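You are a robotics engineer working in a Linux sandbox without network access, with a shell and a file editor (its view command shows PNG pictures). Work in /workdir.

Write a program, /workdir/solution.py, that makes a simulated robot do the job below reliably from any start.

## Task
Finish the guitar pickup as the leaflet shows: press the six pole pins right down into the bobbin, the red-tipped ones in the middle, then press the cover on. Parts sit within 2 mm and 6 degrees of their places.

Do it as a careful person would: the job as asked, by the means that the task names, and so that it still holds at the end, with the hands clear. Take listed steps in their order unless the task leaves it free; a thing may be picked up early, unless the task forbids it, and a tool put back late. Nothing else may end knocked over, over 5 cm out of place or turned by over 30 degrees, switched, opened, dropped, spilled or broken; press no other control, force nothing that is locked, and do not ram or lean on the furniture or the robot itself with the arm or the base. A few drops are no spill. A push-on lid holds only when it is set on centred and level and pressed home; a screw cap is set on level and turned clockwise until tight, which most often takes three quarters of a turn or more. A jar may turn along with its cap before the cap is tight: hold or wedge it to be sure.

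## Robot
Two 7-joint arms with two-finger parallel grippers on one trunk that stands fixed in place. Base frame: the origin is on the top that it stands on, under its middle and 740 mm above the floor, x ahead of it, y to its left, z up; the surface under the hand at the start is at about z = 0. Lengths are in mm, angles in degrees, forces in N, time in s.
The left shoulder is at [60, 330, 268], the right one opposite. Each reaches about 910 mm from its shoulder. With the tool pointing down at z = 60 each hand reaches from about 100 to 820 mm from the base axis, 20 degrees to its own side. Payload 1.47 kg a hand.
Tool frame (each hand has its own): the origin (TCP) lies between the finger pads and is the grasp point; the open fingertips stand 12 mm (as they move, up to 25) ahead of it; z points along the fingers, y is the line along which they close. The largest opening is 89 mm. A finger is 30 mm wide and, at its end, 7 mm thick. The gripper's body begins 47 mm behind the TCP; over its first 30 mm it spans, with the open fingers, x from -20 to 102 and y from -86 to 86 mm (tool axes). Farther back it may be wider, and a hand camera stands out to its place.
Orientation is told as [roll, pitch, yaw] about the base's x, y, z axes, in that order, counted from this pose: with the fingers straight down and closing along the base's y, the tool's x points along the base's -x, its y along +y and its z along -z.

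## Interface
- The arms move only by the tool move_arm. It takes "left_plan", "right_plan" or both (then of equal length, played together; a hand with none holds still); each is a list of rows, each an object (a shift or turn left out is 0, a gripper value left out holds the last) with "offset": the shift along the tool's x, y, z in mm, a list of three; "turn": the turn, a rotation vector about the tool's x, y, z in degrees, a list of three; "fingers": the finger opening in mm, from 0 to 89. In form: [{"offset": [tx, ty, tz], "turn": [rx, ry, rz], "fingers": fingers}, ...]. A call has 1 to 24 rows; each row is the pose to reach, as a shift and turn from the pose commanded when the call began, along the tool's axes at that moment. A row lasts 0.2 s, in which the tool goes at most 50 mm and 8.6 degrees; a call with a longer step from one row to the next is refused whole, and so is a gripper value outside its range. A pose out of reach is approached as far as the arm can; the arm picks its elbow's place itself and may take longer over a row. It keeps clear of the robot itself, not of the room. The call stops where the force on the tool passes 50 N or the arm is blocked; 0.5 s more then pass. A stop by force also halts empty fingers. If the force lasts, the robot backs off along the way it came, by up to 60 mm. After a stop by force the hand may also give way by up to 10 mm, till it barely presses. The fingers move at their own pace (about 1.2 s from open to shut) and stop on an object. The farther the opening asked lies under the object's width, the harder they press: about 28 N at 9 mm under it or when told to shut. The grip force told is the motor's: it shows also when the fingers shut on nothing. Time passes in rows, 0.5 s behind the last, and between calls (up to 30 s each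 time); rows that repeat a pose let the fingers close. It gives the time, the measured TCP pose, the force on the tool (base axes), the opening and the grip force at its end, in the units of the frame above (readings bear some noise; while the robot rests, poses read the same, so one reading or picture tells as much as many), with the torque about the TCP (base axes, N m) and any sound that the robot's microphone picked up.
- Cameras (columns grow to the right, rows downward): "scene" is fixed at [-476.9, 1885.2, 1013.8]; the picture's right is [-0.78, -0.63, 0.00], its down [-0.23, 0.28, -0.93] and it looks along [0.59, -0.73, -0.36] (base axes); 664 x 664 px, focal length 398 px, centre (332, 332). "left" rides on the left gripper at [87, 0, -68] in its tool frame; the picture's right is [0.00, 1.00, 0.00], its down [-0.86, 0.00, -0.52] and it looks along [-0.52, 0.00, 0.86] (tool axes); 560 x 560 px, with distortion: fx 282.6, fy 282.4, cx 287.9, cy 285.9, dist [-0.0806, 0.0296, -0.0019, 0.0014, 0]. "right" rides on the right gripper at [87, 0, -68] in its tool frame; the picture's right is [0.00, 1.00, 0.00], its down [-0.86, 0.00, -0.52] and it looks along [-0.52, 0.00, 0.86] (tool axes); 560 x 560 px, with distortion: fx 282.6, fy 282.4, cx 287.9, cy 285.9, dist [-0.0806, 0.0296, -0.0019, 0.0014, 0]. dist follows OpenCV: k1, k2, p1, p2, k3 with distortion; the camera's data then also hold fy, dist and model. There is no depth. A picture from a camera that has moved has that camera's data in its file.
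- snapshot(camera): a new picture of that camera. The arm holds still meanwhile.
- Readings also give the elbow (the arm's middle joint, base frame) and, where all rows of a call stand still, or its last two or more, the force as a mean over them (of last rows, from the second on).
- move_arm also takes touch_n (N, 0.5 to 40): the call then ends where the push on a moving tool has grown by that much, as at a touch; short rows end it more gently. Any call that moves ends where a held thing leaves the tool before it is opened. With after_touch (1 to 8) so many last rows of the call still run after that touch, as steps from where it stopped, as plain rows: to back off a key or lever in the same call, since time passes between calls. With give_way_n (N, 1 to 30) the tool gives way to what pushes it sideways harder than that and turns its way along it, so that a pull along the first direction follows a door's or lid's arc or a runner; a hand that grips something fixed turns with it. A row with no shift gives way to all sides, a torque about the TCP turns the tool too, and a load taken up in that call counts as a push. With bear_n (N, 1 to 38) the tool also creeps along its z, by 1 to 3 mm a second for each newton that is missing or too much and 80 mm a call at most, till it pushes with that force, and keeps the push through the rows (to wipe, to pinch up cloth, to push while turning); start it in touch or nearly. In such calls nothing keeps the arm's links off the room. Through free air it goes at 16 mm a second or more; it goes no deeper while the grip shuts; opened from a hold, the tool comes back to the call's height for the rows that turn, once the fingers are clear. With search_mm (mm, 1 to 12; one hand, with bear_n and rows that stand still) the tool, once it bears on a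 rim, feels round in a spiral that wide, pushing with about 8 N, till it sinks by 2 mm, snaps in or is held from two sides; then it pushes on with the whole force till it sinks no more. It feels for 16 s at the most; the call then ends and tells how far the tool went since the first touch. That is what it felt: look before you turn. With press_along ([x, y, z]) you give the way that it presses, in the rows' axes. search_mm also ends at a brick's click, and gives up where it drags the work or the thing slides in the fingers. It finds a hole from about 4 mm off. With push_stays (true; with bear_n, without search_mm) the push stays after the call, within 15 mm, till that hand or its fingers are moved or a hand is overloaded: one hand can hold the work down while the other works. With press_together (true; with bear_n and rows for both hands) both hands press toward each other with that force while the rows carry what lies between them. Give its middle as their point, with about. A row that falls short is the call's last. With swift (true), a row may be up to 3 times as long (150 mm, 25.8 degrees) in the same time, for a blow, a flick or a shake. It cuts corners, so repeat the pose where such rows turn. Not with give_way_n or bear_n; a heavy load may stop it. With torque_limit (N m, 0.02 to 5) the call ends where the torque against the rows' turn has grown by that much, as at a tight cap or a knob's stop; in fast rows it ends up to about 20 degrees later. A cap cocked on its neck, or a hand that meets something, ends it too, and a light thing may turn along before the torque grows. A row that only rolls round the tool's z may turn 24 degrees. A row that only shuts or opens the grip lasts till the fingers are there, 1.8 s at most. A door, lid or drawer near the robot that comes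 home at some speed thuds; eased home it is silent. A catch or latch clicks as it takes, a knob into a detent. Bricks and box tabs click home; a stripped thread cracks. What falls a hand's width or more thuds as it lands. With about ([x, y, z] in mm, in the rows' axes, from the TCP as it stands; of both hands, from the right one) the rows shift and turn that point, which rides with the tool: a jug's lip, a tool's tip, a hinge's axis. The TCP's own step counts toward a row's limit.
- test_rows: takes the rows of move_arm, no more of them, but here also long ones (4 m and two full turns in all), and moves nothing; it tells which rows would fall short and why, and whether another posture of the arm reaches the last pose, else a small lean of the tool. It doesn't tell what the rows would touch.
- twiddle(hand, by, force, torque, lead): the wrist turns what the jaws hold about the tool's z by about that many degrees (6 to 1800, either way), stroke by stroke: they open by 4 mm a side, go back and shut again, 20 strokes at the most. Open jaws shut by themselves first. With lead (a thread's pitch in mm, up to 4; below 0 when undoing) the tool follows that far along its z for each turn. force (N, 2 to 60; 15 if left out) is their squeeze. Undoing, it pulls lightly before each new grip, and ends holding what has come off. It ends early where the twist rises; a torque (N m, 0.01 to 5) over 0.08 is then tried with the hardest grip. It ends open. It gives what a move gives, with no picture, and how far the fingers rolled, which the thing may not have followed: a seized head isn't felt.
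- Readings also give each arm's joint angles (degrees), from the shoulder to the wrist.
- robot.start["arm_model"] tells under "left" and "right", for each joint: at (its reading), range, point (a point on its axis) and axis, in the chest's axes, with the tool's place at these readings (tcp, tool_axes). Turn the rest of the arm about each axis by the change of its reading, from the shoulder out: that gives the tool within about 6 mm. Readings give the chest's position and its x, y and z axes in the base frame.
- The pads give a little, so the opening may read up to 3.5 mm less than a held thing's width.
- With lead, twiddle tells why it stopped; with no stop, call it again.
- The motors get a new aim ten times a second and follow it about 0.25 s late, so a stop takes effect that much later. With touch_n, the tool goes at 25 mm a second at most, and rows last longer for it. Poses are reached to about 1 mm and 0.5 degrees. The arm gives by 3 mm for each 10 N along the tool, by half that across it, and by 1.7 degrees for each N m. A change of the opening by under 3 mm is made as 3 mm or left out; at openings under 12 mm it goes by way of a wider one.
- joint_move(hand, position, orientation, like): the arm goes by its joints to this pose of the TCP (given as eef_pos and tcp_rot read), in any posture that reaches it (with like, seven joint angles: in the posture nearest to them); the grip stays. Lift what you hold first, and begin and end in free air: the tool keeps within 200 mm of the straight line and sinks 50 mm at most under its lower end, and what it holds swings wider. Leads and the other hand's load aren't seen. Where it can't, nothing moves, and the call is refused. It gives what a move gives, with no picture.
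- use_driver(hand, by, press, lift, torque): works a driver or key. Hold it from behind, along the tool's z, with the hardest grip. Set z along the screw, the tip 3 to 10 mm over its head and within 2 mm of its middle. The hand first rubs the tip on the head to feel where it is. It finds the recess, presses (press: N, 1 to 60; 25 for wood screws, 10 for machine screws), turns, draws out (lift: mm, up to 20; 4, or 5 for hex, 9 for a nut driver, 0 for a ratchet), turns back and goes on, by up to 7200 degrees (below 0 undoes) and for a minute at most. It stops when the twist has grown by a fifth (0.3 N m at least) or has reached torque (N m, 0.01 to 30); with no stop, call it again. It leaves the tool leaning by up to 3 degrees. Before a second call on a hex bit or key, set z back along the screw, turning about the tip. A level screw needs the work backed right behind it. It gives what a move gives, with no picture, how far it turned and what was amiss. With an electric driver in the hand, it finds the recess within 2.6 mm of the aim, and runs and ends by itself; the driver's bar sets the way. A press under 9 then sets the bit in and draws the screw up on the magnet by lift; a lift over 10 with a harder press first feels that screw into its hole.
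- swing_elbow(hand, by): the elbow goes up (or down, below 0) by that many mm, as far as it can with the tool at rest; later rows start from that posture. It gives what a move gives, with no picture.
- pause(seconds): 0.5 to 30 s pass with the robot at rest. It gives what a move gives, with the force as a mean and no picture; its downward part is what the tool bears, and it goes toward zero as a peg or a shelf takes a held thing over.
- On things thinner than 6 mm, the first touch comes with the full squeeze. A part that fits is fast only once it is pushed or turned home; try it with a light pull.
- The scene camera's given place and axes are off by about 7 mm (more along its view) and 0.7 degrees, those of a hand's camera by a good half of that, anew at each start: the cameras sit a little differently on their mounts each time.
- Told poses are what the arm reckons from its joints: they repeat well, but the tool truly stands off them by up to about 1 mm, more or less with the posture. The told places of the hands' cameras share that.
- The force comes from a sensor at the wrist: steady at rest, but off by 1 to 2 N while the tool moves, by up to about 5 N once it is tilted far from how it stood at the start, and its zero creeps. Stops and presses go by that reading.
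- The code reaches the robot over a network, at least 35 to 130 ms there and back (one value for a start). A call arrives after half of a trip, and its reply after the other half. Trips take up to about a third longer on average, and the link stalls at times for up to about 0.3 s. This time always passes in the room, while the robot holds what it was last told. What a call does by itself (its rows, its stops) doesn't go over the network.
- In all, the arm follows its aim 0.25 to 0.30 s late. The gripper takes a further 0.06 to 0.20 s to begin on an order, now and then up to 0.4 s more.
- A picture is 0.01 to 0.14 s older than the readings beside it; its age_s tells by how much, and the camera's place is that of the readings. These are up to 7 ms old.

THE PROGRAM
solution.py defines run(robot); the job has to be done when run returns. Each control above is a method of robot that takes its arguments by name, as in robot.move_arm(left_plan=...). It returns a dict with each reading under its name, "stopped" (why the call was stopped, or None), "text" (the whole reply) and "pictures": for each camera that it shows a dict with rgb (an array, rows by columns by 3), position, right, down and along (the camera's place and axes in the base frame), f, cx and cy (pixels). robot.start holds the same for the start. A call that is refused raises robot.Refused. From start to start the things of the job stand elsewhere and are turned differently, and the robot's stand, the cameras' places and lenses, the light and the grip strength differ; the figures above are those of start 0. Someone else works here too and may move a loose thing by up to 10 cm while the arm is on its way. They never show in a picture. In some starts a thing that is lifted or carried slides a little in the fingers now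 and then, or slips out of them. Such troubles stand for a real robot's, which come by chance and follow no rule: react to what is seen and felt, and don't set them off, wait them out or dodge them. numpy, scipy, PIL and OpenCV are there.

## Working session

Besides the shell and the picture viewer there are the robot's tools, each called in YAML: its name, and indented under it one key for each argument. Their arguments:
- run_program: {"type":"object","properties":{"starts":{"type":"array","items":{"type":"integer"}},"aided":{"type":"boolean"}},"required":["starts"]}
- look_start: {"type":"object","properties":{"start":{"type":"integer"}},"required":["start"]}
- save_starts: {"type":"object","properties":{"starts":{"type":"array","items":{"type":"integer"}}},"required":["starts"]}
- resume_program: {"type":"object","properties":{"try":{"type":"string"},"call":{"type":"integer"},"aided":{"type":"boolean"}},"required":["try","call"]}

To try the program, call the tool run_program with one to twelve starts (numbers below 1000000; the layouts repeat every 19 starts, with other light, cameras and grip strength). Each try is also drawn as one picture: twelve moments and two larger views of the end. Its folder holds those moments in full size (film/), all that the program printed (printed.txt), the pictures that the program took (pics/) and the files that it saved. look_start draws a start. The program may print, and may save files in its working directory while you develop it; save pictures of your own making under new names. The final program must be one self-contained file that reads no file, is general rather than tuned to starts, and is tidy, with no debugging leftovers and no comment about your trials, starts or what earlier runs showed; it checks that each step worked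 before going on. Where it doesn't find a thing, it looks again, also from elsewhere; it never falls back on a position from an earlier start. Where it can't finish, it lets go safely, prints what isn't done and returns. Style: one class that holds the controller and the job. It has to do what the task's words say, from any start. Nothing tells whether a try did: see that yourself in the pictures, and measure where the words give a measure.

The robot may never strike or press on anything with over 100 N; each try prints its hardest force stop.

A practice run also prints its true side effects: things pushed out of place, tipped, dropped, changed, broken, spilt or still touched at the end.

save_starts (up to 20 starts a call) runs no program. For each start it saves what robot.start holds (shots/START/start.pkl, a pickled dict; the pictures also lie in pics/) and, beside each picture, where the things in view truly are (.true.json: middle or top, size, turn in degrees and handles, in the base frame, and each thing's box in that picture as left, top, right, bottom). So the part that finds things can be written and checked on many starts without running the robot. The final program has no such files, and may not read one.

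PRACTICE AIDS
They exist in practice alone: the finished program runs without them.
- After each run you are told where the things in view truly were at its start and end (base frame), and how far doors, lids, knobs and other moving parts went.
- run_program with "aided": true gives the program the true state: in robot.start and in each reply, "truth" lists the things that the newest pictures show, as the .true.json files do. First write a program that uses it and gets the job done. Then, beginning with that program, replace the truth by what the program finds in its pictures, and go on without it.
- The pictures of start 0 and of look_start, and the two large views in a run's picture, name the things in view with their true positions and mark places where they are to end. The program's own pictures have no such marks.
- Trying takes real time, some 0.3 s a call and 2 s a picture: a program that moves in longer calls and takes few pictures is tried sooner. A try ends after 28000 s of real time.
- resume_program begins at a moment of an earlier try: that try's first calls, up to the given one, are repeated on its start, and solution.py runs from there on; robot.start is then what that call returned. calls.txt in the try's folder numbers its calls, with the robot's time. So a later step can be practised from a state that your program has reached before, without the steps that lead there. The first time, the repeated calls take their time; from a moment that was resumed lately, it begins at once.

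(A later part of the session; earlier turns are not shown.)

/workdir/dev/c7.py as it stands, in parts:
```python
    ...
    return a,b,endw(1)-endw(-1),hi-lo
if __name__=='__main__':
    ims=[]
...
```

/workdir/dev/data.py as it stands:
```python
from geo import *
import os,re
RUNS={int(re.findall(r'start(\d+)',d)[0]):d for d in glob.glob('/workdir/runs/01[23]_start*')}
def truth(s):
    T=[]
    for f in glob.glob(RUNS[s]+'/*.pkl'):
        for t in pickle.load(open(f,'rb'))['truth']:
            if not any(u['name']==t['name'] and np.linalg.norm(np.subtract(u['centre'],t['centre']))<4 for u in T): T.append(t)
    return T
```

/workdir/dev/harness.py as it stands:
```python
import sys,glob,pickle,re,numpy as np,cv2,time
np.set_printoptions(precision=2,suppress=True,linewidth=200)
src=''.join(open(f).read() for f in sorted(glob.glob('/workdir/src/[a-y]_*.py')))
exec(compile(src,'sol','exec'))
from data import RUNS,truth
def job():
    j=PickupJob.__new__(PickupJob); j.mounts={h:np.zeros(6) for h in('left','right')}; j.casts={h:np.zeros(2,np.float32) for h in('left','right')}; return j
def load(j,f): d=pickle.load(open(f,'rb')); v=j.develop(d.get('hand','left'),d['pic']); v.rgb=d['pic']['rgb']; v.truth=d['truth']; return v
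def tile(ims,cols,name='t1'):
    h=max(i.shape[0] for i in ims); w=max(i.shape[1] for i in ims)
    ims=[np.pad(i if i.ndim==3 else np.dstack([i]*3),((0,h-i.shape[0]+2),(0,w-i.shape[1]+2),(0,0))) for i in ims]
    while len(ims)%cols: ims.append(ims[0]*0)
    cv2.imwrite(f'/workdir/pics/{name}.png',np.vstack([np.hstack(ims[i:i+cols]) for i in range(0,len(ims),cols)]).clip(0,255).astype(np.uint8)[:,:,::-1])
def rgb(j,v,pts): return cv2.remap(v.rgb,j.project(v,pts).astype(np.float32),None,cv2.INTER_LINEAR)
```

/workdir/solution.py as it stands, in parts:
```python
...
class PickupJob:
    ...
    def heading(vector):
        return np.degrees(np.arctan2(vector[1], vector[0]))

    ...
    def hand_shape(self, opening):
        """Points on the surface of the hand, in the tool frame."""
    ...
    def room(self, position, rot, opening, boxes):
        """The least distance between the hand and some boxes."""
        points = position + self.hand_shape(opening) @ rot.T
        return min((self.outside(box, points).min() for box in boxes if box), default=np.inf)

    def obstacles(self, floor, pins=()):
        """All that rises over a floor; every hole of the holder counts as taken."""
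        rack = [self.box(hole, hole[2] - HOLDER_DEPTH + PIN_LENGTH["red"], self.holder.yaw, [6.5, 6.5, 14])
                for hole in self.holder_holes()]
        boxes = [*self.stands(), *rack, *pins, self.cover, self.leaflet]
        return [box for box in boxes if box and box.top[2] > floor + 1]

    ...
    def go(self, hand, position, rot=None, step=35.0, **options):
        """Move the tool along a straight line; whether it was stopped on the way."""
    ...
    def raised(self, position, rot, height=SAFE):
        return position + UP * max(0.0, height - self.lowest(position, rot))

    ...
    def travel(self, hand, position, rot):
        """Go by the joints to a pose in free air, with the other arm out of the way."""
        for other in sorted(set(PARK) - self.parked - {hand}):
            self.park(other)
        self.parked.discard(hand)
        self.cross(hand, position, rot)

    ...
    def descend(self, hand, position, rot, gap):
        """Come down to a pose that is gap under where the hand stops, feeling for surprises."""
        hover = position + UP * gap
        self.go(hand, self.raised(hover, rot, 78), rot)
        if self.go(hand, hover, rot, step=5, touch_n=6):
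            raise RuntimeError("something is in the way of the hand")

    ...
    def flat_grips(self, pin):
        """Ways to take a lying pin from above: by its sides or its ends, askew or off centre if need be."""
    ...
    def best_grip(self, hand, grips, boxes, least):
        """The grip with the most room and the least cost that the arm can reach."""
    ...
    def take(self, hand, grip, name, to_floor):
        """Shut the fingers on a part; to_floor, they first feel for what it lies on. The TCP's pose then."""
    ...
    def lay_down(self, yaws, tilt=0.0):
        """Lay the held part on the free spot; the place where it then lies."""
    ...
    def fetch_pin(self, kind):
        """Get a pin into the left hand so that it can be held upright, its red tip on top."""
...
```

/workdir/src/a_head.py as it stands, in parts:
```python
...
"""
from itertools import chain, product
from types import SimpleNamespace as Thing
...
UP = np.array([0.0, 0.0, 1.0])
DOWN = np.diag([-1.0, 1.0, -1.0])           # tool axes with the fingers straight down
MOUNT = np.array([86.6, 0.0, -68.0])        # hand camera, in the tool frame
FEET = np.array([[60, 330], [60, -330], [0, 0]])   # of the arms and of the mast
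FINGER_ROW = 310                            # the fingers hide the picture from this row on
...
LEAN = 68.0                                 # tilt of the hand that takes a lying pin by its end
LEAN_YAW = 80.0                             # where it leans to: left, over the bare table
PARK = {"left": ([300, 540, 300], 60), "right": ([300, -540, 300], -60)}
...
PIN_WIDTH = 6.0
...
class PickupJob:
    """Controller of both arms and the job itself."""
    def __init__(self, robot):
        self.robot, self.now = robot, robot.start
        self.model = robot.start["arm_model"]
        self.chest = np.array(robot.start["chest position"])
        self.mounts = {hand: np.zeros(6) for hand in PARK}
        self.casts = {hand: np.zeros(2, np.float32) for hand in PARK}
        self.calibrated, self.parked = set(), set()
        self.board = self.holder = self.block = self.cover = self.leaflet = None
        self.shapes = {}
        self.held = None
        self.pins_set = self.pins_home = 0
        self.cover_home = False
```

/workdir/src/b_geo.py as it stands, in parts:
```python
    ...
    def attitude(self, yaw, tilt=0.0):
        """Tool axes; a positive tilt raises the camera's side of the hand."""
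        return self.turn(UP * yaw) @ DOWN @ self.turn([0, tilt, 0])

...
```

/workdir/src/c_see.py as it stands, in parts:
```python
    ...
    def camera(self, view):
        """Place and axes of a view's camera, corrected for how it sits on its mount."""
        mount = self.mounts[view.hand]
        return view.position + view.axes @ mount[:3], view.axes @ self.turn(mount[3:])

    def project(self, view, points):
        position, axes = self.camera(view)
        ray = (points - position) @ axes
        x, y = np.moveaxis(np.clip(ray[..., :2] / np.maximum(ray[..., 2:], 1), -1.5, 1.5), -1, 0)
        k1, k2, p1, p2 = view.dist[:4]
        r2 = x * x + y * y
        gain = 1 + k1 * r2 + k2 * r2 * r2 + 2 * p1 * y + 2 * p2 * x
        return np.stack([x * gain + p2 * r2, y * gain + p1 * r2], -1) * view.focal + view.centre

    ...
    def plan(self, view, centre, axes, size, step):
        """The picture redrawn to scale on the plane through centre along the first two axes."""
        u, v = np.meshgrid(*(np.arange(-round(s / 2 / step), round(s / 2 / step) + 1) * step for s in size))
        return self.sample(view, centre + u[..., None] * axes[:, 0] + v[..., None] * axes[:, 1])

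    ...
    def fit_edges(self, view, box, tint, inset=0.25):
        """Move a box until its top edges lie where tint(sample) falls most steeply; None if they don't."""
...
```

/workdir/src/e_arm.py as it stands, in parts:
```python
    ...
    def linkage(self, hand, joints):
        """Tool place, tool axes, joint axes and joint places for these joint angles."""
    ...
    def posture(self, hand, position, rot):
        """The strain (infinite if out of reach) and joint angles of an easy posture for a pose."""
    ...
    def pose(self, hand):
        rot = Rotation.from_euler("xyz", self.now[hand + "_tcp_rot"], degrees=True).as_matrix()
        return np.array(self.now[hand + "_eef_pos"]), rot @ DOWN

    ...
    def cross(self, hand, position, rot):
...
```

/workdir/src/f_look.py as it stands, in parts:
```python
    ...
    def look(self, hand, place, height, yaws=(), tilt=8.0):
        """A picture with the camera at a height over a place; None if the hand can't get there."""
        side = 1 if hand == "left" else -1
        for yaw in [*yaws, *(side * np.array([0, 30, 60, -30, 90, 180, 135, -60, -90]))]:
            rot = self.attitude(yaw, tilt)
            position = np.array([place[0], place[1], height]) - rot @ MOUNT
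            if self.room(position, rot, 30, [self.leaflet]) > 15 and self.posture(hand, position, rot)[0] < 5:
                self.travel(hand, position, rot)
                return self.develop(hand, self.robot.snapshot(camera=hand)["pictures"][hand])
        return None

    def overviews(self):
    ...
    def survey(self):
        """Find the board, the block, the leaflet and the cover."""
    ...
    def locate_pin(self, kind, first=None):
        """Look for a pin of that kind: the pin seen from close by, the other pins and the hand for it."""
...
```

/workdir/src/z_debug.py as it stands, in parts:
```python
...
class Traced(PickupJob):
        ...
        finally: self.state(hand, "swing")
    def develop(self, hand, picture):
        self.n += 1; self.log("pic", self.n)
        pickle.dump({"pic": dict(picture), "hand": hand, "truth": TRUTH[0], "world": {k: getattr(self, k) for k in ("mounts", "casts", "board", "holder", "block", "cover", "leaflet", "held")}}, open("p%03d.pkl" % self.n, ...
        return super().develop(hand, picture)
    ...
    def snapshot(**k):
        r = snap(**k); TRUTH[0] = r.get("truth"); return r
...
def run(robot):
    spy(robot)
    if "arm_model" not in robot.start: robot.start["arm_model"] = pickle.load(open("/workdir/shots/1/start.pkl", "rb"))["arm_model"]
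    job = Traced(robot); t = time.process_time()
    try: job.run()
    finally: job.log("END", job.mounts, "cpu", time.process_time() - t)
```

run_program:
  starts: [45,51,55,47]
  aided: true

```text
start 45: the program ran to its end; ended at 115 s after 68 calls; force stops 0; side effects: none; picture: runs/022_start45/film.png
truly, at the start (base frame, mm): clamped pickup bobbin middle [272.0, -115.0, 29.0], turned -63.0 degrees; plain pole pin middle [209.0, 48.0, 13.0], turned 179.0 degrees; plain pole pin middle [229.0, -4.0, 22.0], turned -90.0 degrees; red-tipped pole pin middle [261.0, -4.0, 23.0], turned -90.0 degrees; plain pole pin middle [287.0, 74.0, 13.0], turned -30.0 degrees; plain pole pin middle [261.0, 20.0, 22.0], turned -90.0 degrees; cream pickup cover middle [279.0, -272.0, 17.0], turned 157.0 degrees; pickup leaflet middle [538.0, -174.0, 133.0], turned -96.0 degrees; pickup board middle [255.0, -110.0, 9.0], turned -90.0 degrees
truly, at the end (base frame, mm): clamped pickup bobbin middle [272.0, -115.0, 29.0], turned -63.0 degrees; plain pole pin middle [344.0, 341.0, 3.0], turned -10.0 degrees; cream pickup cover middle [279.0, -272.0, 17.0], turned 157.0 degrees

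start 51: the program crashed; ended at 17 s after 12 calls; force stops 0; side effects: none; picture: runs/022_start51/film.png
truly, at the start (base frame, mm): clamped pickup bobbin middle [274.0, -226.0, 29.0], turned -87.0 degrees; plain pole pin middle [217.0, 19.0, 13.0], turned 4.0 degrees; plain pole pin middle [229.0, -54.0, 22.0], turned -90.0 degrees; red-tipped pole pin middle [229.0, -30.0, 23.0], turned -90.0 degrees; red-tipped pole pin middle [271.0, -107.0, 13.0], turned -42.0 degrees; plain pole pin middle [356.0, 6.0, 3.0], turned 50.0 degrees; plain pole pin middle [261.0, -30.0, 22.0], turned -90.0 degrees; cream pickup cover middle [312.0, -338.0, 17.0], turned -18.0 degrees; pickup leaflet middle [517.0, -42.0, 133.0], turned -102.0 degrees; pickup board middle [255.0, -160.0, 9.0], turned -90.0 degrees
truly, at the end (base frame, mm): clamped pickup bobbin middle [274.0, -226.0, 29.0], turned -87.0 degrees; plain pole pin middle [217.0, 19.0, 13.0], turned 4.0 degrees; plain pole pin middle [229.0, -54.0, 22.0], turned -90.0 degrees; red-tipped pole pin middle [229.0, -30.0, 23.0], turned -90.0 degrees; red-tipped pole pin middle [271.0, -107.0, 13.0], turned -42.0 degrees; plain pole pin middle [356.0, 6.0, 3.0], turned 50.0 degrees; plain pole pin middle [261.0, -30.0, 22.0], turned -90.0 degrees; cream pickup cover middle [312.0, -338.0, 17.0], turned -18.0 degrees; pickup board middle [255.0, -160.0, 9.0], turned -90.0 degrees; pickup leaflet middle [517.0, -42.0, 133.0], turned -102.0 degrees
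Traceback (most recent call last):
  File "solution.py", line 1081, in run
    j.survey()
    ~~~~~~~~^^
  File "solution.py", line 592, in survey
    self.calibrate("left")
    ~~~~~~~~~~~~~~^^^^^^^^
  File "solution.py", line 614, in calibrate
    views = [self.look(hand, self.block.top, height, [yaw, yaw + 30, yaw - 30], tilt) for yaw, height, tilt in shots]
             ~~~~~~~~~^^^^^^^^^^^^^^^^^^^^^^^^^^^^^^^^^^^^^^^^^^^^^^^^^^^^^^^^^^^^^^^
  File "solution.py", line 568, in look
    self.travel(hand, position, rot)
    ~~~~~~~~~~~^^^^^^^^^^^^^^^^^^^^^
  File "solution.py", line 526, in travel
    self.cross(hand, position, rot)
    ~~~~~~~~~~^^^^^^^^^^^^^^^^^^^^^
  File "solution.py", line 539, in cross
    self.swing(hand, position, rot, joints)
    ~~~~~~~~~~^^^^^^^^^^^^^^^^^^^^^^^^^^^^^
  File "solution.py", line 510, in swing
    self.now = self.robot.joint_move(
               ~~~~~~~~~~~~~~~~~~~~~^
Refused: it found no way there; nothing moved

start 55: the program ran to its end; ended at 117 s after 68 calls; force stops 0; side effects: none; picture: runs/022_start55/film.png
truly, at the start (base frame, mm): clamped pickup bobbin middle [253.0, -16.0, 29.0], turned -86.0 degrees; plain pole pin middle [234.0, 182.0, 3.0], turned -137.0 degrees; plain pole pin middle [230.0, 89.0, 22.0], turned -86.0 degrees; red-tipped pole pin middle [227.0, 155.0, 13.0], turned -123.0 degrees; red-tipped pole pin middle [315.0, 25.0, 13.0], turned 171.0 degrees; plain pole pin middle [310.0, 171.0, 13.0], turned -160.0 degrees; plain pole pin middle [260.0, 115.0, 22.0], turned -86.0 degrees; cream pickup cover middle [201.0, -128.0, 17.0], turned -6.0 degrees; pickup leaflet middle [547.0, 47.0, 133.0], turned -89.0 degrees; pickup board middle [263.0, -16.0, 9.0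], turned -86.0 degrees
truly, at the end (base frame, mm): clamped pickup bobbin middle [253.0, -16.0, 29.0], turned -86.0 degrees; plain pole pin middle [345.0, 340.0, 3.0], turned 170.0 degrees; cream pickup cover middle [201.0, -128.0, 17.0], turned -6.0 degrees; pickup leaflet middle [547.0, 47.0, 133.0], turned -89.0 degrees; pickup board middle [263.0, -16.0, 9.0], turned -86.0 degrees

start 47: the program ran to its end; ended at 114 s after 68 calls; force stops 0; side effects: none; picture: runs/022_start47/film.png
truly, at the start (base frame, mm): clamped pickup bobbin middle [223.0, -67.0, 29.0], turned -144.0 degrees; plain pole pin middle [211.0, 134.0, 13.0], turned -112.0 degrees; plain pole pin middle [228.0, 63.0, 22.0], turned -92.0 degrees; red-tipped pole pin middle [228.0, 87.0, 23.0], turned -92.0 degrees; red-tipped pole pin middle [260.0, 62.0, 23.0], turned -92.0 degrees; plain pole pin middle [335.0, 95.0, 13.0], turned 118.0 degrees; plain pole pin middle [286.0, 75.0, 13.0], turned -137.0 degrees; cream pickup cover middle [163.0, -217.0, 17.0], turned -49.0 degrees; pickup leaflet middle [528.0, -64.0, 133.0], turned -87.0 degrees; pickup board middle [250.0, -44.0, 9.0], turned -92.0 degrees
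truly, at the end (base frame, mm): clamped pickup bobbin middle [223.0, -67.0, 29.0], turned -144.0 degrees; plain pole pin middle [345.0, 339.0, 3.0], turned 170.0 degrees; cream pickup cover middle [163.0, -217.0, 17.0], turned -49.0 degrees; pickup leaflet middle [528.0, -64.0, 133.0], turned -87.0 degrees; pickup board middle [250.0, -44.0, 9.0], turned -92.0 degrees
```

```bash
cd /workdir/dev; cat > c8.py <<'E'
from harness import *
import sys
ims=[]
for f in sorted(glob.glob('/workdir/runs/%s_start*/p*.pkl'%sys.argv[1])):
    j=job(); v=load(j,f); t=v.truth; j.mounts=t['mounts']
    c=j.project(v,t['p']).round().astype(int); im=np.pad(v.rgb,((120,120),(120,120),(0,0)))[c[1]+20:c[1]+220,c[0]:c[0]+240].copy()
    cv2.putText(im,'%s v%d d%d'%(f[23:25],t['view'],np.linalg.norm(j.camera(v)[0]-t['p'])),(3,12),0,0.45,(255,0,255),1); ims.append(im)
tile(ims,5)
E
python3 c8.py 022; cat ../runs/022_start51/calls.txt | tail -4
```

```text
8 14.1 s joint_move
9 14.2 s snapshot
10 16.9 s joint_move
11 16.9 s snapshot
```

View /workdir/pics/t1.png

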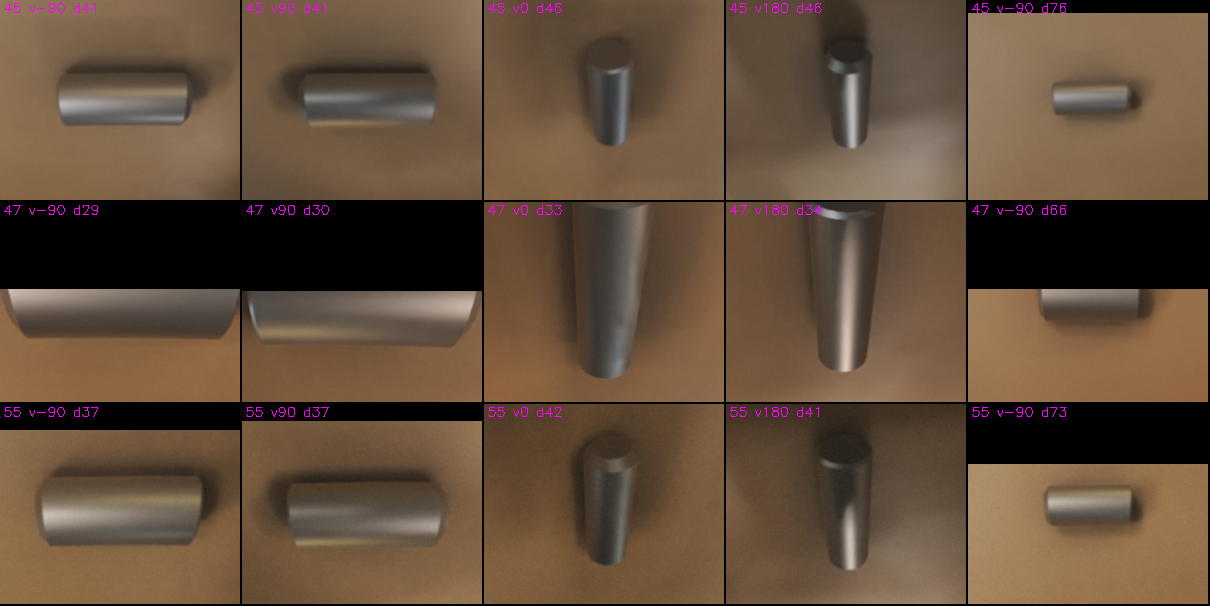

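```bash
cd /workdir/dev; python3 - <<'E'
from harness import *
import os
for f in sorted(glob.glob('/workdir/shots/*/start.pkl'),key=lambda f:int(f.split('/')[-2])):
    s=pickle.load(open(f,'rb')); j=job(); j.now=s; out=[]
    for h in ('left','right'):
        p,R=j.pose(h); c=s['pictures'][h]
        out.append('%s al %s f %.0f c %.0f %.0f %s'%(((np.array(c['position'])-p)@R).round(0),(np.array(c['along'])@R).round(2),c['f'],c['cx'],c['cy'],c['rgb'].shape[:2]))
    print(f.split('/')[-2],out[0],'|',out[1][:40])
v=[pickle.load(open(sorted(glob.glob(d+'/p*.pkl'))[0],'rb'))['pic']['f'] for d in sorted(glob.glob('/workdir/runs/01[238]_start*'))]; print(np.sort(v).round())
E
```

```text
0 [ 87.   0. -68.] al [-0.52 -0.    0.86] f 283 c 288 286 (560, 560) | [ 86.   0. -68.] al [-0.52 -0.    0.86] 
1 [ 86.   0. -69.] al [-0.52  0.    0.86] f 283 c 288 286 (560, 560) | [ 87.  -1. -68.] al [-0.52  0.    0.86] 
2 [ 87.  -0. -69.] al [-0.52 -0.    0.85] f 283 c 288 286 (560, 560) | [ 87.   1. -68.] al [-0.52 -0.    0.85] 
3 [ 87.  -1. -68.] al [-0.52  0.    0.86] f 283 c 288 286 (560, 560) | [ 87.   0. -68.] al [-0.52  0.    0.86] 
4 [ 86.  -0. -68.] al [-0.52  0.    0.86] f 283 c 288 286 (560, 560) | [ 87.  -1. -68.] al [-0.52 -0.    0.86] 
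5 [ 86.  -0. -69.] al [-0.52  0.    0.86] f 283 c 288 286 (560, 560) | [ 87.  -0. -68.] al [-0.52 -0.    0.86] 
6 [ 87.  -0. -68.] al [-0.52  0.    0.86] f 283 c 288 286 (560, 560) | [ 86.   0. -68.] al [-0.52  0.    0.86] 
7 [ 87.   0. -68.] al [-0.52 -0.    0.86] f 283 c 288 286 (560, 560) | [ 87.   0. -68.] al [-0.52 -0.    0.86] 
8 [ 86.   0. -69.] al [-0.52  0.    0.86] f 283 c 288 286 (560, 560) | [ 87.  -0. -67.] al [-0.52  0.    0.86] 
9 [ 86.   1. -68.] al [-0.52 -0.    0.86] f 283 c 288 286 (560, 560) | [ 86.  -0. -68.] al [-0.52 -0.    0.85] 
10 [ 86.  -0. -68.] al [-0.52  0.    0.86] f 283 c 288 286 (560, 560) | [ 87.  -0. -68.] al [-0.52  0.    0.86] 
11 [ 86.   0. -68.] al [-0.52  0.    0.86] f 283 c 288 286 (560, 560) | [ 86.  -1. -68.] al [-0.52 -0.    0.86] 
12 [ 86.   0. -68.] al [-0.52 -0.    0.86] f 283 c 288 286 (560, 560) | [ 87.  -1. -68.] al [-0.52 -0.    0.86] 
13 [ 86.  -0. -69.] al [-0.52  0.    0.86] f 283 c 288 286 (560, 560) | [ 86.  -1. -68.] al [-0.52 -0.    0.86] 
14 [ 87.   1. -68.] al [-0.52 -0.    0.86] f 283 c 288 286 (560, 560) | [ 86.  -0. -68.] al [-0.52  0.    0.86] 
15 [ 87.   1. -68.] al [-0.52 -0.    0.86] f 283 c 288 286 (560, 560) | [ 87.  -0. -68.] al [-0.52 -0.    0.86] 
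16 [ 86.  -1. -69.] al [-0.52  0.    0.86] f 283 c 288 286 (560, 560) | [ 87.   0. -68.] al [-0.52  0.    0.86] 
17 [ 87.  -1. -69.] al [-0.52  0.    0.85] f 283 c 288 286 (560, 560) | [ 87.   0. -68.] al [-0.52  0.    0.86] 
18 [ 86.  -1. -68.] al [-0.52 -0.    0.86] f 283 c 288 286 (560, 560) | [ 86.  -0. -67.] al [-0.52  0.    0.86] 
[283. 283. 283. 283. 283. 283. 283. 283. 283. 283. 283. 283. 283. 283. 283. 283. 283. 283. 283. 283. 283. 283. 283. 283. 283. 283. 283. 283. 283. 283. 283.]
```

```bash
cd /workdir/dev; cat > c9.py <<'E'
from harness import *
class R: start=pickle.load(open('/workdir/shots/13/start.pkl','rb'))
j=PickupJob(R)
print(np.array(j.model['left']['range']).T)
for yaw,h,t in [(0, 220, 10), (90, 260, 4), (180, 220, 10), (270, 240, 16), (45, 300, 0)]:
    for y in (yaw,yaw+30,yaw-30):
        rot=j.attitude(y,t); p=np.array([274,-226,h])-rot@MOUNT
        s,q=j.posture('left',p,rot); print(y,p.round(),round(s,1),None if q is None else (q.round(),j.linkage('left',q)[3][3].round()))
        if s<5: break
E
python3 c9.py; cat ../runs/022_start51/calls.txt | tr '\n' ';'
```

```text
[[-175. -116. -175.   -3. -175.  -95. -175.]
 [ 175.  118.  175.  181.  175.  178.  175.]]
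0 [ 347. -226.  138.] 0.0 (array([  59.,   40.,    1.,   75.,    9.,   71., -124.]), array([176., 134., 460.]))
90 [ 274. -144.  186.] 0.0 (array([ 65.,   9.,   0., 114.,   2.,  53., -26.]), array([102., 240., 549.]))
180 [ 201. -226.  138.] 0.0 (array([ 80.,  24.,  -1., 102., -12.,  53.,  86.]), array([ 90., 168., 516.]))
270 [ 274. -291.  151.] inf None
300 [ 306. -282.  151.] inf None
240 [ 242. -282.  151.] 0.0 (array([ 78.,  51.,  -1.,  53., -10.,  88., 139.]), array([115.,  74., 410.]))
45 [ 335. -165.  232.] 0.0 (array([ 61.,  19.,   0.,  93.,  -0.,  69., -74.]), array([129., 205., 529.]))
1 1.4 s move_arm;2 2.8 s move_arm;3 9.4 s joint_move;4 10.5 s joint_move;5 10.6 s snapshot;6 12.4 s joint_move;7 12.5 s snapshot;8 14.1 s joint_move;9 14.2 s snapshot;10 16.9 s joint_move;11 16.9 s snapshot;
```

```bash
cd /workdir; python3 - <<'E'
p='src/a_head.py'; s=open(p).read()
s=s.replace('''MOUNT = np.array([86.6, 0.0, -68.0])        # hand camera, in the tool frame
''','')
s=s.replace('''        self.mounts = {hand: np.zeros(6) for hand in PARK}
''','''        self.mounts = {hand: np.zeros(6) for hand in PARK}
        self.first_views = {hand: (self.develop(hand, robot.start["pictures"][hand]), *self.pose(hand)) for hand in PARK}
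''')
open(p,'w').write(s)
p='src/c_see.py'; s=open(p).read()
s=s.replace('''    def project(self''','''    def eye(self, hand):
        """Where a hand's camera sits, in the tool frame."""
        view, position, rot = self.first_views[hand]
        return (self.camera(view)[0] - position) @ rot

    def project(self''')
open(p,'w').write(s)
p='src/f_look.py'; s=open(p).read()
s=s.replace('''            position = np.array([place[0], place[1], height]) - rot @ MOUNT
            if self.room(position, rot, 30, [self.leaflet]) > 15 and self.posture(hand, position, rot)[0] < 5:
                self.travel(hand, position, rot)
                return self.develop(hand, self.robot.snapshot(camera=hand)["pictures"][hand])
        return None
''','''            position = np.array([place[0], place[1], height]) - rot @ self.eye(hand)
            if self.room(position, rot, 30, [self.leaflet]) > 15 and self.posture(hand, position, rot)[0] < 5:
                with suppress(self.robot.Refused):
                    self.travel(hand, position, rot)
                    return self.picture(hand)
        return None

    def picture(self, hand):
        return self.develop(hand, self.robot.snapshot(camera=hand)["pictures"][hand])

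    def peering_pose(self, end, outward):
        """The pose in which the left camera looks at the end of a lying pin from a few cm."""
        rot = self.attitude(self.heading(-outward), -35)
        position = end + (0.9 * outward + UP) * 32 - rot @ self.eye("left")
        under = (position + self.hand_shape(89) @ rot.T)[:, 2].min() - end[2] + PIN_WIDTH / 2
        return position + (0.9 * outward + UP) * max(0.0, 7 - under), rot

    def peer(self, position, rot):
        self.travel("left", self.raised(position, rot), rot)
        self.grip("left", 89)
        self.descend("left", position, rot, 0)
        return self.picture("left")
''')
open(p,'w').write(s)
p='src/a_head.py'; s=open(p).read()
s=s.replace("from itertools import","from contextlib import suppress\nfrom itertools import")
open(p,'w').write(s)
p='src/z_debug.py'; s=open(p).read()
s=s.replace('''    def develop(self, hand, picture):
''','''    def develop(self, hand, picture):
        if not hasattr(self, "held"): return super().develop(hand, picture)
''')
s=s.replace('''    if "arm_model" not in robot.start: robot.start["arm_model"] = pickle.load(open("/workdir/shots/1/start.pkl", "rb"))["arm_model"]
''','')
open(p,'w').write(s)
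E
cat src/[a-y]_*.py > solution.py; cat >> solution.py <<'E'
import pickle
def run(robot):
    j = PickupJob(robot)
    for hand in PARK: j.go(hand, j.pose(hand)[0] + [-100, 0, 20])
    j.survey()
    j.free_spot = lambda: np.array([345., 340, 0])
    j.fetch_pin("plain")
    spot = j.lay_down([LEAN_YAW], LEAN)
    n = 0
    for k in range(2):
        pin, others, hand = j.locate_pin("plain", spot)
        p = pin.top - UP * 3
        for sign in (1, -1):
            out = pin.axes[:, 0] * sign
            pos, rot = j.peering_pose(p + 8.5 * out, out)
            j.peer(pos, rot); n += 1
            r = robot.snapshot(camera="left")
            pickle.dump({"pic": dict(r["pictures"]["left"]), "truth": dict(p=p + 8.5 * out, out=out, chamfer=(out[1] < 0) == (k == 0), mounts=j.mounts, casts=j.casts)}, open("p%03d.pkl" % n, "wb"))
        if k == 0:
            grip = j.best_grip(hand, j.flat_grips(pin), j.obstacles(0, others), 1.0)
            position, rot = j.take(hand, grip, "pin", to_floor=True)
            j.held.middle = (pin.top - position) @ rot
            spot = j.lay_down([j.heading(rot[:, 1]) - 90 + 180])
E
cat > /tmp/lay.py <<'E'
import sys
print([s for s in range(57,140) if s%19 in (0,1,2,3,5,6,7,9,10,11,12,13,14,15,16,17)][:24])
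E
python3 /tmp/lay.py
```

```text
[57, 58, 59, 60, 62, 63, 64, 66, 67, 68, 69, 70, 71, 72, 73, 74, 76, 77, 78, 79, 81, 82, 83, 85]
```

run_program:
  starts: [45,51,55,47,57,58,63,67]
  aided: true

```text
start 45: the program ran to its end; ended at 165 s after 91 calls; force stops 0; side effects: none; picture: runs/023_start45/film.png
truly, at the start (base frame, mm): clamped pickup bobbin middle [272.0, -115.0, 29.0], turned -63.0 degrees; plain pole pin middle [209.0, 48.0, 13.0], turned 179.0 degrees; plain pole pin middle [229.0, -4.0, 22.0], turned -90.0 degrees; red-tipped pole pin middle [261.0, -4.0, 23.0], turned -90.0 degrees; plain pole pin middle [287.0, 74.0, 13.0], turned -30.0 degrees; plain pole pin middle [261.0, 20.0, 22.0], turned -90.0 degrees; cream pickup cover middle [279.0, -272.0, 17.0], turned 157.0 degrees; pickup leaflet middle [538.0, -174.0, 133.0], turned -96.0 degrees; pickup board middle [255.0, -110.0, 9.0], turned -90.0 degrees
truly, at the end (base frame, mm): clamped pickup bobbin middle [272.0, -115.0, 29.0], turned -63.0 degrees; plain pole pin middle [346.0, 341.0, 3.0], turned -7.0 degrees; cream pickup cover middle [279.0, -272.0, 17.0], turned 157.0 degrees

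start 51: the program ran to its end; ended at 164 s after 92 calls; force stops 0; side effects: none; picture: runs/023_start51/film.png
truly, at the start (base frame, mm): clamped pickup bobbin middle [274.0, -226.0, 29.0], turned -87.0 degrees; plain pole pin middle [217.0, 19.0, 13.0], turned 4.0 degrees; plain pole pin middle [229.0, -54.0, 22.0], turned -90.0 degrees; red-tipped pole pin middle [229.0, -30.0, 23.0], turned -90.0 degrees; red-tipped pole pin middle [271.0, -107.0, 13.0], turned -42.0 degrees; plain pole pin middle [356.0, 6.0, 3.0], turned 50.0 degrees; plain pole pin middle [261.0, -30.0, 22.0], turned -90.0 degrees; cream pickup cover middle [312.0, -338.0, 17.0], turned -18.0 degrees; pickup leaflet middle [517.0, -42.0, 133.0], turned -102.0 degrees; pickup board middle [255.0, -160.0, 9.0], turned -90.0 degrees
truly, at the end (base frame, mm): clamped pickup bobbin middle [274.0, -226.0, 29.0], turned -87.0 degrees; plain pole pin middle [344.0, 342.0, 3.0], turned -6.0 degrees; cream pickup cover middle [312.0, -338.0, 17.0], turned -18.0 degrees

start 55: the program ran to its end; ended at 163 s after 91 calls; force stops 0; side effects: none; picture: runs/023_start55/film.png
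truly, at the start (base frame, mm): clamped pickup bobbin middle [253.0, -16.0, 29.0], turned -86.0 degrees; plain pole pin middle [234.0, 182.0, 3.0], turned -137.0 degrees; plain pole pin middle [230.0, 89.0, 22.0], turned -86.0 degrees; red-tipped pole pin middle [227.0, 155.0, 13.0], turned -123.0 degrees; red-tipped pole pin middle [315.0, 25.0, 13.0], turned 171.0 degrees; plain pole pin middle [310.0, 171.0, 13.0], turned -160.0 degrees; plain pole pin middle [260.0, 115.0, 22.0], turned -86.0 degrees; cream pickup cover middle [201.0, -128.0, 17.0], turned -6.0 degrees; pickup leaflet middle [547.0, 47.0, 133.0], turned -89.0 degrees; pickup board middle [263.0, -16.0, 9.0], turned -86.0 degrees
truly, at the end (base frame, mm): clamped pickup bobbin middle [253.0, -16.0, 29.0], turned -86.0 degrees; plain pole pin middle [346.0, 340.0, 3.0], turned -9.0 degrees; cream pickup cover middle [201.0, -128.0, 17.0], turned -6.0 degrees; pickup leaflet middle [547.0, 47.0, 133.0], turned -89.0 degrees; pickup board middle [263.0, -16.0, 9.0], turned -86.0 degrees

start 47: the program ran to its end; ended at 163 s after 91 calls; force stops 0; side effects: none; picture: runs/023_start47/film.png
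truly, at the start (base frame, mm): clamped pickup bobbin middle [223.0, -67.0, 29.0], turned -144.0 degrees; plain pole pin middle [211.0, 134.0, 13.0], turned -112.0 degrees; plain pole pin middle [228.0, 63.0, 22.0], turned -92.0 degrees; red-tipped pole pin middle [228.0, 87.0, 23.0], turned -92.0 degrees; red-tipped pole pin middle [260.0, 62.0, 23.0], turned -92.0 degrees; plain pole pin middle [335.0, 95.0, 13.0], turned 118.0 degrees; plain pole pin middle [286.0, 75.0, 13.0], turned -137.0 degrees; cream pickup cover middle [163.0, -217.0, 17.0], turned -49.0 degrees; pickup leaflet middle [528.0, -64.0, 133.0], turned -87.0 degrees; pickup board middle [250.0, -44.0, 9.0], turned -92.0 degrees
truly, at the end (base frame, mm): clamped pickup bobbin middle [223.0, -67.0, 29.0], turned -144.0 degrees; plain pole pin middle [346.0, 341.0, 3.0], turned 169.0 degrees; cream pickup cover middle [163.0, -217.0, 17.0], turned -49.0 degrees

start 57: the program ran to its end; ended at 168 s after 91 calls; force stops 0; side effects: none; picture: runs/023_start57/film.png
truly, at the start (base frame, mm): clamped pickup bobbin middle [297.0, -76.0, 29.0], turned -138.0 degrees; plain pole pin middle [217.0, 157.0, 22.0], turned -85.0 degrees; plain pole pin middle [222.0, 109.0, 22.0], turned -85.0 degrees; red-tipped pole pin middle [219.0, 133.0, 23.0], turned -85.0 degrees; red-tipped pole pin middle [253.0, 112.0, 23.0], turned -85.0 degrees; plain pole pin middle [317.0, 160.0, 13.0], turned 5.0 degrees; plain pole pin middle [251.0, 136.0, 22.0], turned -85.0 degrees; cream pickup cover middle [305.0, -202.0, 10.0], turned -1.0 degrees; pickup leaflet middle [510.0, -57.0, 133.0], turned -94.0 degrees; pickup board middle [257.0, 6.0, 9.0], turned -85.0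 degrees
truly, at the end (base frame, mm): clamped pickup bobbin middle [297.0, -76.0, 29.0], turned -138.0 degrees; plain pole pin middle [345.0, 340.0, 3.0], turned 172.0 degrees; cream pickup cover middle [305.0, -202.0, 10.0], turned -1.0 degrees; pickup board middle [257.0, 6.0, 9.0], turned -85.0 degrees

start 58: the program ran to its end; ended at 174 s after 91 calls; force stops 0; side effects: none; picture: runs/023_start58/film.png
truly, at the start (base frame, mm): clamped pickup bobbin middle [248.0, -106.0, 29.0], turned -88.0 degrees; plain pole pin middle [228.0, 47.0, 22.0], turned -88.0 degrees; plain pole pin middle [229.0, -1.0, 22.0], turned -88.0 degrees; red-tipped pole pin middle [228.0, 23.0, 23.0], turned -88.0 degrees; red-tipped pole pin middle [261.0, 0.0, 23.0], turned -88.0 degrees; plain pole pin middle [329.0, 82.0, 13.0], turned -127.0 degrees; plain pole pin middle [260.0, 24.0, 22.0], turned -88.0 degrees; cream pickup cover middle [310.0, -219.0, 17.0], turned -142.0 degrees; pickup leaflet middle [547.0, -94.0, 133.0], turned -92.0 degrees; pickup board middle [258.0, -106.0, 9.0], turned -88.0 degrees
truly, at the end (base frame, mm): clamped pickup bobbin middle [248.0, -106.0, 29.0], turned -88.0 degrees; plain pole pin middle [345.0, 341.0, 3.0], turned 167.0 degrees; cream pickup cover middle [310.0, -219.0, 17.0], turned -142.0 degrees

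start 63: the program ran to its end; ended at 167 s after 91 calls; force stops 0; side effects: none; picture: runs/023_start63/film.png
truly, at the start (base frame, mm): clamped pickup bobbin middle [245.0, -110.0, 29.0], turned -90.0 degrees; plain pole pin middle [229.0, 44.0, 22.0], turned -90.0 degrees; plain pole pin middle [229.0, -4.0, 22.0], turned -90.0 degrees; red-tipped pole pin middle [229.0, 20.0, 23.0], turned -90.0 degrees; red-tipped pole pin middle [261.0, -4.0, 23.0], turned -90.0 degrees; plain pole pin middle [318.0, 79.0, 13.0], turned -123.0 degrees; plain pole pin middle [261.0, 20.0, 22.0], turned -90.0 degrees; cream pickup cover middle [273.0, -222.0, 17.0], turned -43.0 degrees; pickup leaflet middle [526.0, -12.0, 133.0], turned -81.0 degrees; pickup board middle [255.0, -110.0, 9.0], turned -90.0 degrees
truly, at the end (base frame, mm): clamped pickup bobbin middle [245.0, -110.0, 29.0], turned -90.0 degrees; plain pole pin middle [345.0, 339.0, 3.0], turned -14.0 degrees; cream pickup cover middle [273.0, -222.0, 17.0], turned -43.0 degrees

start 67: the program ran to its end; ended at 164 s after 89 calls; force stops 0; side effects: none; picture: runs/023_start67/film.png
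truly, at the start (base frame, mm): clamped pickup bobbin middle [207.0, -19.0, 29.0], turned -167.0 degrees; plain pole pin middle [174.0, 105.0, 22.0], turned -89.0 degrees; plain pole pin middle [174.0, 57.0, 22.0], turned -89.0 degrees; red-tipped pole pin middle [174.0, 81.0, 23.0], turned -89.0 degrees; red-tipped pole pin middle [206.0, 57.0, 23.0], turned -89.0 degrees; plain pole pin middle [243.0, 98.0, 13.0], turned 73.0 degrees; plain pole pin middle [206.0, 81.0, 22.0], turned -89.0 degrees; cream pickup cover middle [173.0, -226.0, 17.0], turned -56.0 degrees; pickup leaflet middle [481.0, -57.0, 133.0], turned -81.0 degrees; pickup board middle [202.0, -49.0, 9.0], turned -89.0 degrees
truly, at the end (base frame, mm): clamped pickup bobbin middle [207.0, -19.0, 29.0], turned -167.0 degrees; plain pole pin middle [345.0, 340.0, 3.0], turned -11.0 degrees; cream pickup cover middle [173.0, -226.0, 17.0], turned -56.0 degrees
```

```bash
cd /workdir/dev; cat > c10.py <<'E'
from harness import *
import sys
def data():
    for f in sorted(glob.glob('/workdir/runs/023_start*/p*.pkl')):
        j=job(); v=load(j,f); t=v.truth; j.mounts=t['mounts']; yield f[23:-4],j,v,t
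if __name__=='__main__':
    ims=[]
    for name,j,v,t in data():
        c=j.project(v,t['p']); im=cv2.getRectSubPix(v.rgb,(70,80),(c[0],c[1]+8)).astype(float)
        im=cv2.resize(255*(im/np.percentile(im,99))**0.8,None,fx=2,fy=2,interpolation=cv2.INTER_CUBIC).clip(0,255).astype(np.uint8)
        cv2.drawMarker(im,(70,64),(255,0,0),0,5)
        cv2.putText(im,'%s %s'%(name,'C' if t['chamfer'] else 'S'),(3,12),0,0.45,(255,0,255),1); ims.append(im)
    tile(ims,8)
E
python3 c10.py
```

```text
(no output)
```

View /workdir/pics/t1.png

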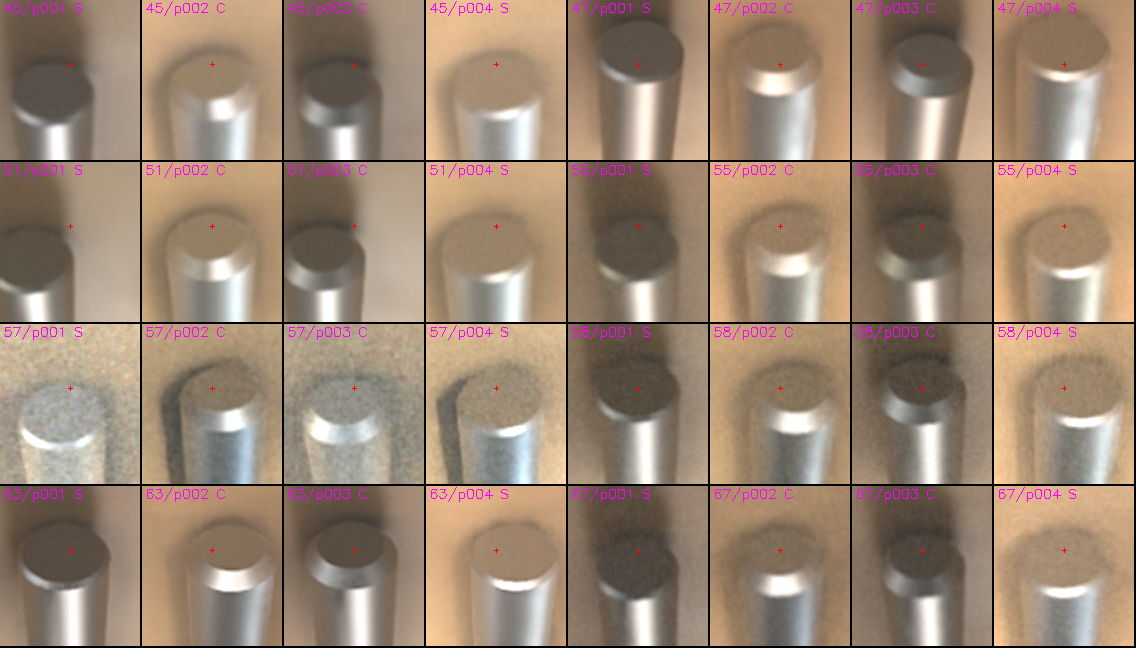

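```bash
cd /workdir/dev; cat > c11.py <<'E'
from c10 import *
def bevel(self, view, end, outward, cs=(0.85,0.3), blur=1.0, span=50):
    step = 0.1
    sheet = self.plan(view, end + UP * 2, np.c_[np.cross(UP, outward), UP], (14, 15), step)
    edges = np.abs(np.gradient(cv2.GaussianBlur(np.exp(sheet.light/2), (0, 0), 2*blur, sigmaY=blur), axis=0))
    fits = []
    for width in cs:
        arcs = []
        for radius, rise in ((3 - width, 0), (3, 1.1 * width)):
            a = np.radians(np.linspace(-span, span, 21))
            kernel = np.zeros((45, 61), np.float32)
            kernel[np.round((rise + radius * np.cos(a)) / step).astype(int), np.round(30 + radius * np.sin(a) / step).astype(int)] = 1
            arcs.append(cv2.matchTemplate(edges, kernel, cv2.TM_CCORR))
        fits.append(np.minimum(*arcs).max())
    return np.log(fits[0] / fits[1])
if __name__=='__main__':
  D=list(data())
  for kw in (dict(),dict(cs=(0.95,0.3)),dict(cs=(0.75,0.3)),dict(cs=(0.85,0.35)),dict(cs=(0.85,0.25)),dict(blur=1.5),dict(span=35),dict(span=65)):
    r=np.array([(t['chamfer'],bevel(j,v,t['p'],t['out'],**kw)) for n,j,v,t in D])
    print(kw,'C',np.sort(r[r[:,0]==1,1])[[0,1,2,8,-1]],'S',np.sort(r[r[:,0]==0,1])[[0,8,-3,-2,-1]])
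E
python3 c11.py
```

```text
{} C [0.28 0.33 0.34 0.65 0.99] S [-1.21 -0.85 -0.54 -0.49 -0.49]
{'cs': (0.95, 0.3)} C [0.26 0.3  0.34 0.64 0.92] S [-1.48 -0.95 -0.61 -0.6  -0.59]
{'cs': (0.75, 0.3)} C [0.27 0.29 0.29 0.53 0.65] S [-1.06 -0.65 -0.48 -0.42 -0.37]
{'cs': (0.85, 0.35)} C [0.47 0.48 0.49 0.78 1.16] S [-1.24 -0.86 -0.49 -0.41 -0.41]
{'cs': (0.85, 0.25)} C [0.18 0.19 0.2  0.55 0.99] S [-1.14 -0.84 -0.54 -0.49 -0.46]
{'blur': 1.5} C [0.15 0.16 0.21 0.54 0.87] S [-1.05 -0.76 -0.57 -0.53 -0.47]
{'span': 35} C [0.08 0.12 0.25 0.59 1.27] S [-1.91 -0.8  -0.55 -0.51 -0.47]
{'span': 65} C [0.4  0.51 0.56 0.78 1.08] S [-1.08 -0.78 -0.57 -0.56 -0.53]
```

```bash
cd /workdir/dev; cat > c12.py <<'E'
from harness import *
import sys
ims=[]
for f in sys.argv[1:]:
    j=job(); v=load(j,f); w=pickle.load(open(f,'rb'))['world']; j.__dict__.update(w)
    b=j.fit_edges(v,j.block,j.steeliness) or j.block
    s=j.plan(v,b.top+UP*16,b.axes,(96,30),0.25); ims.append(rgb(j,v,s.points)*1.4)
tile(ims,3)
E
python3 c12.py $(for n in 008 018 021 047 049 051; do echo ../runs/015_start1/p$n.pkl; done)
```

```text
(no output)
```

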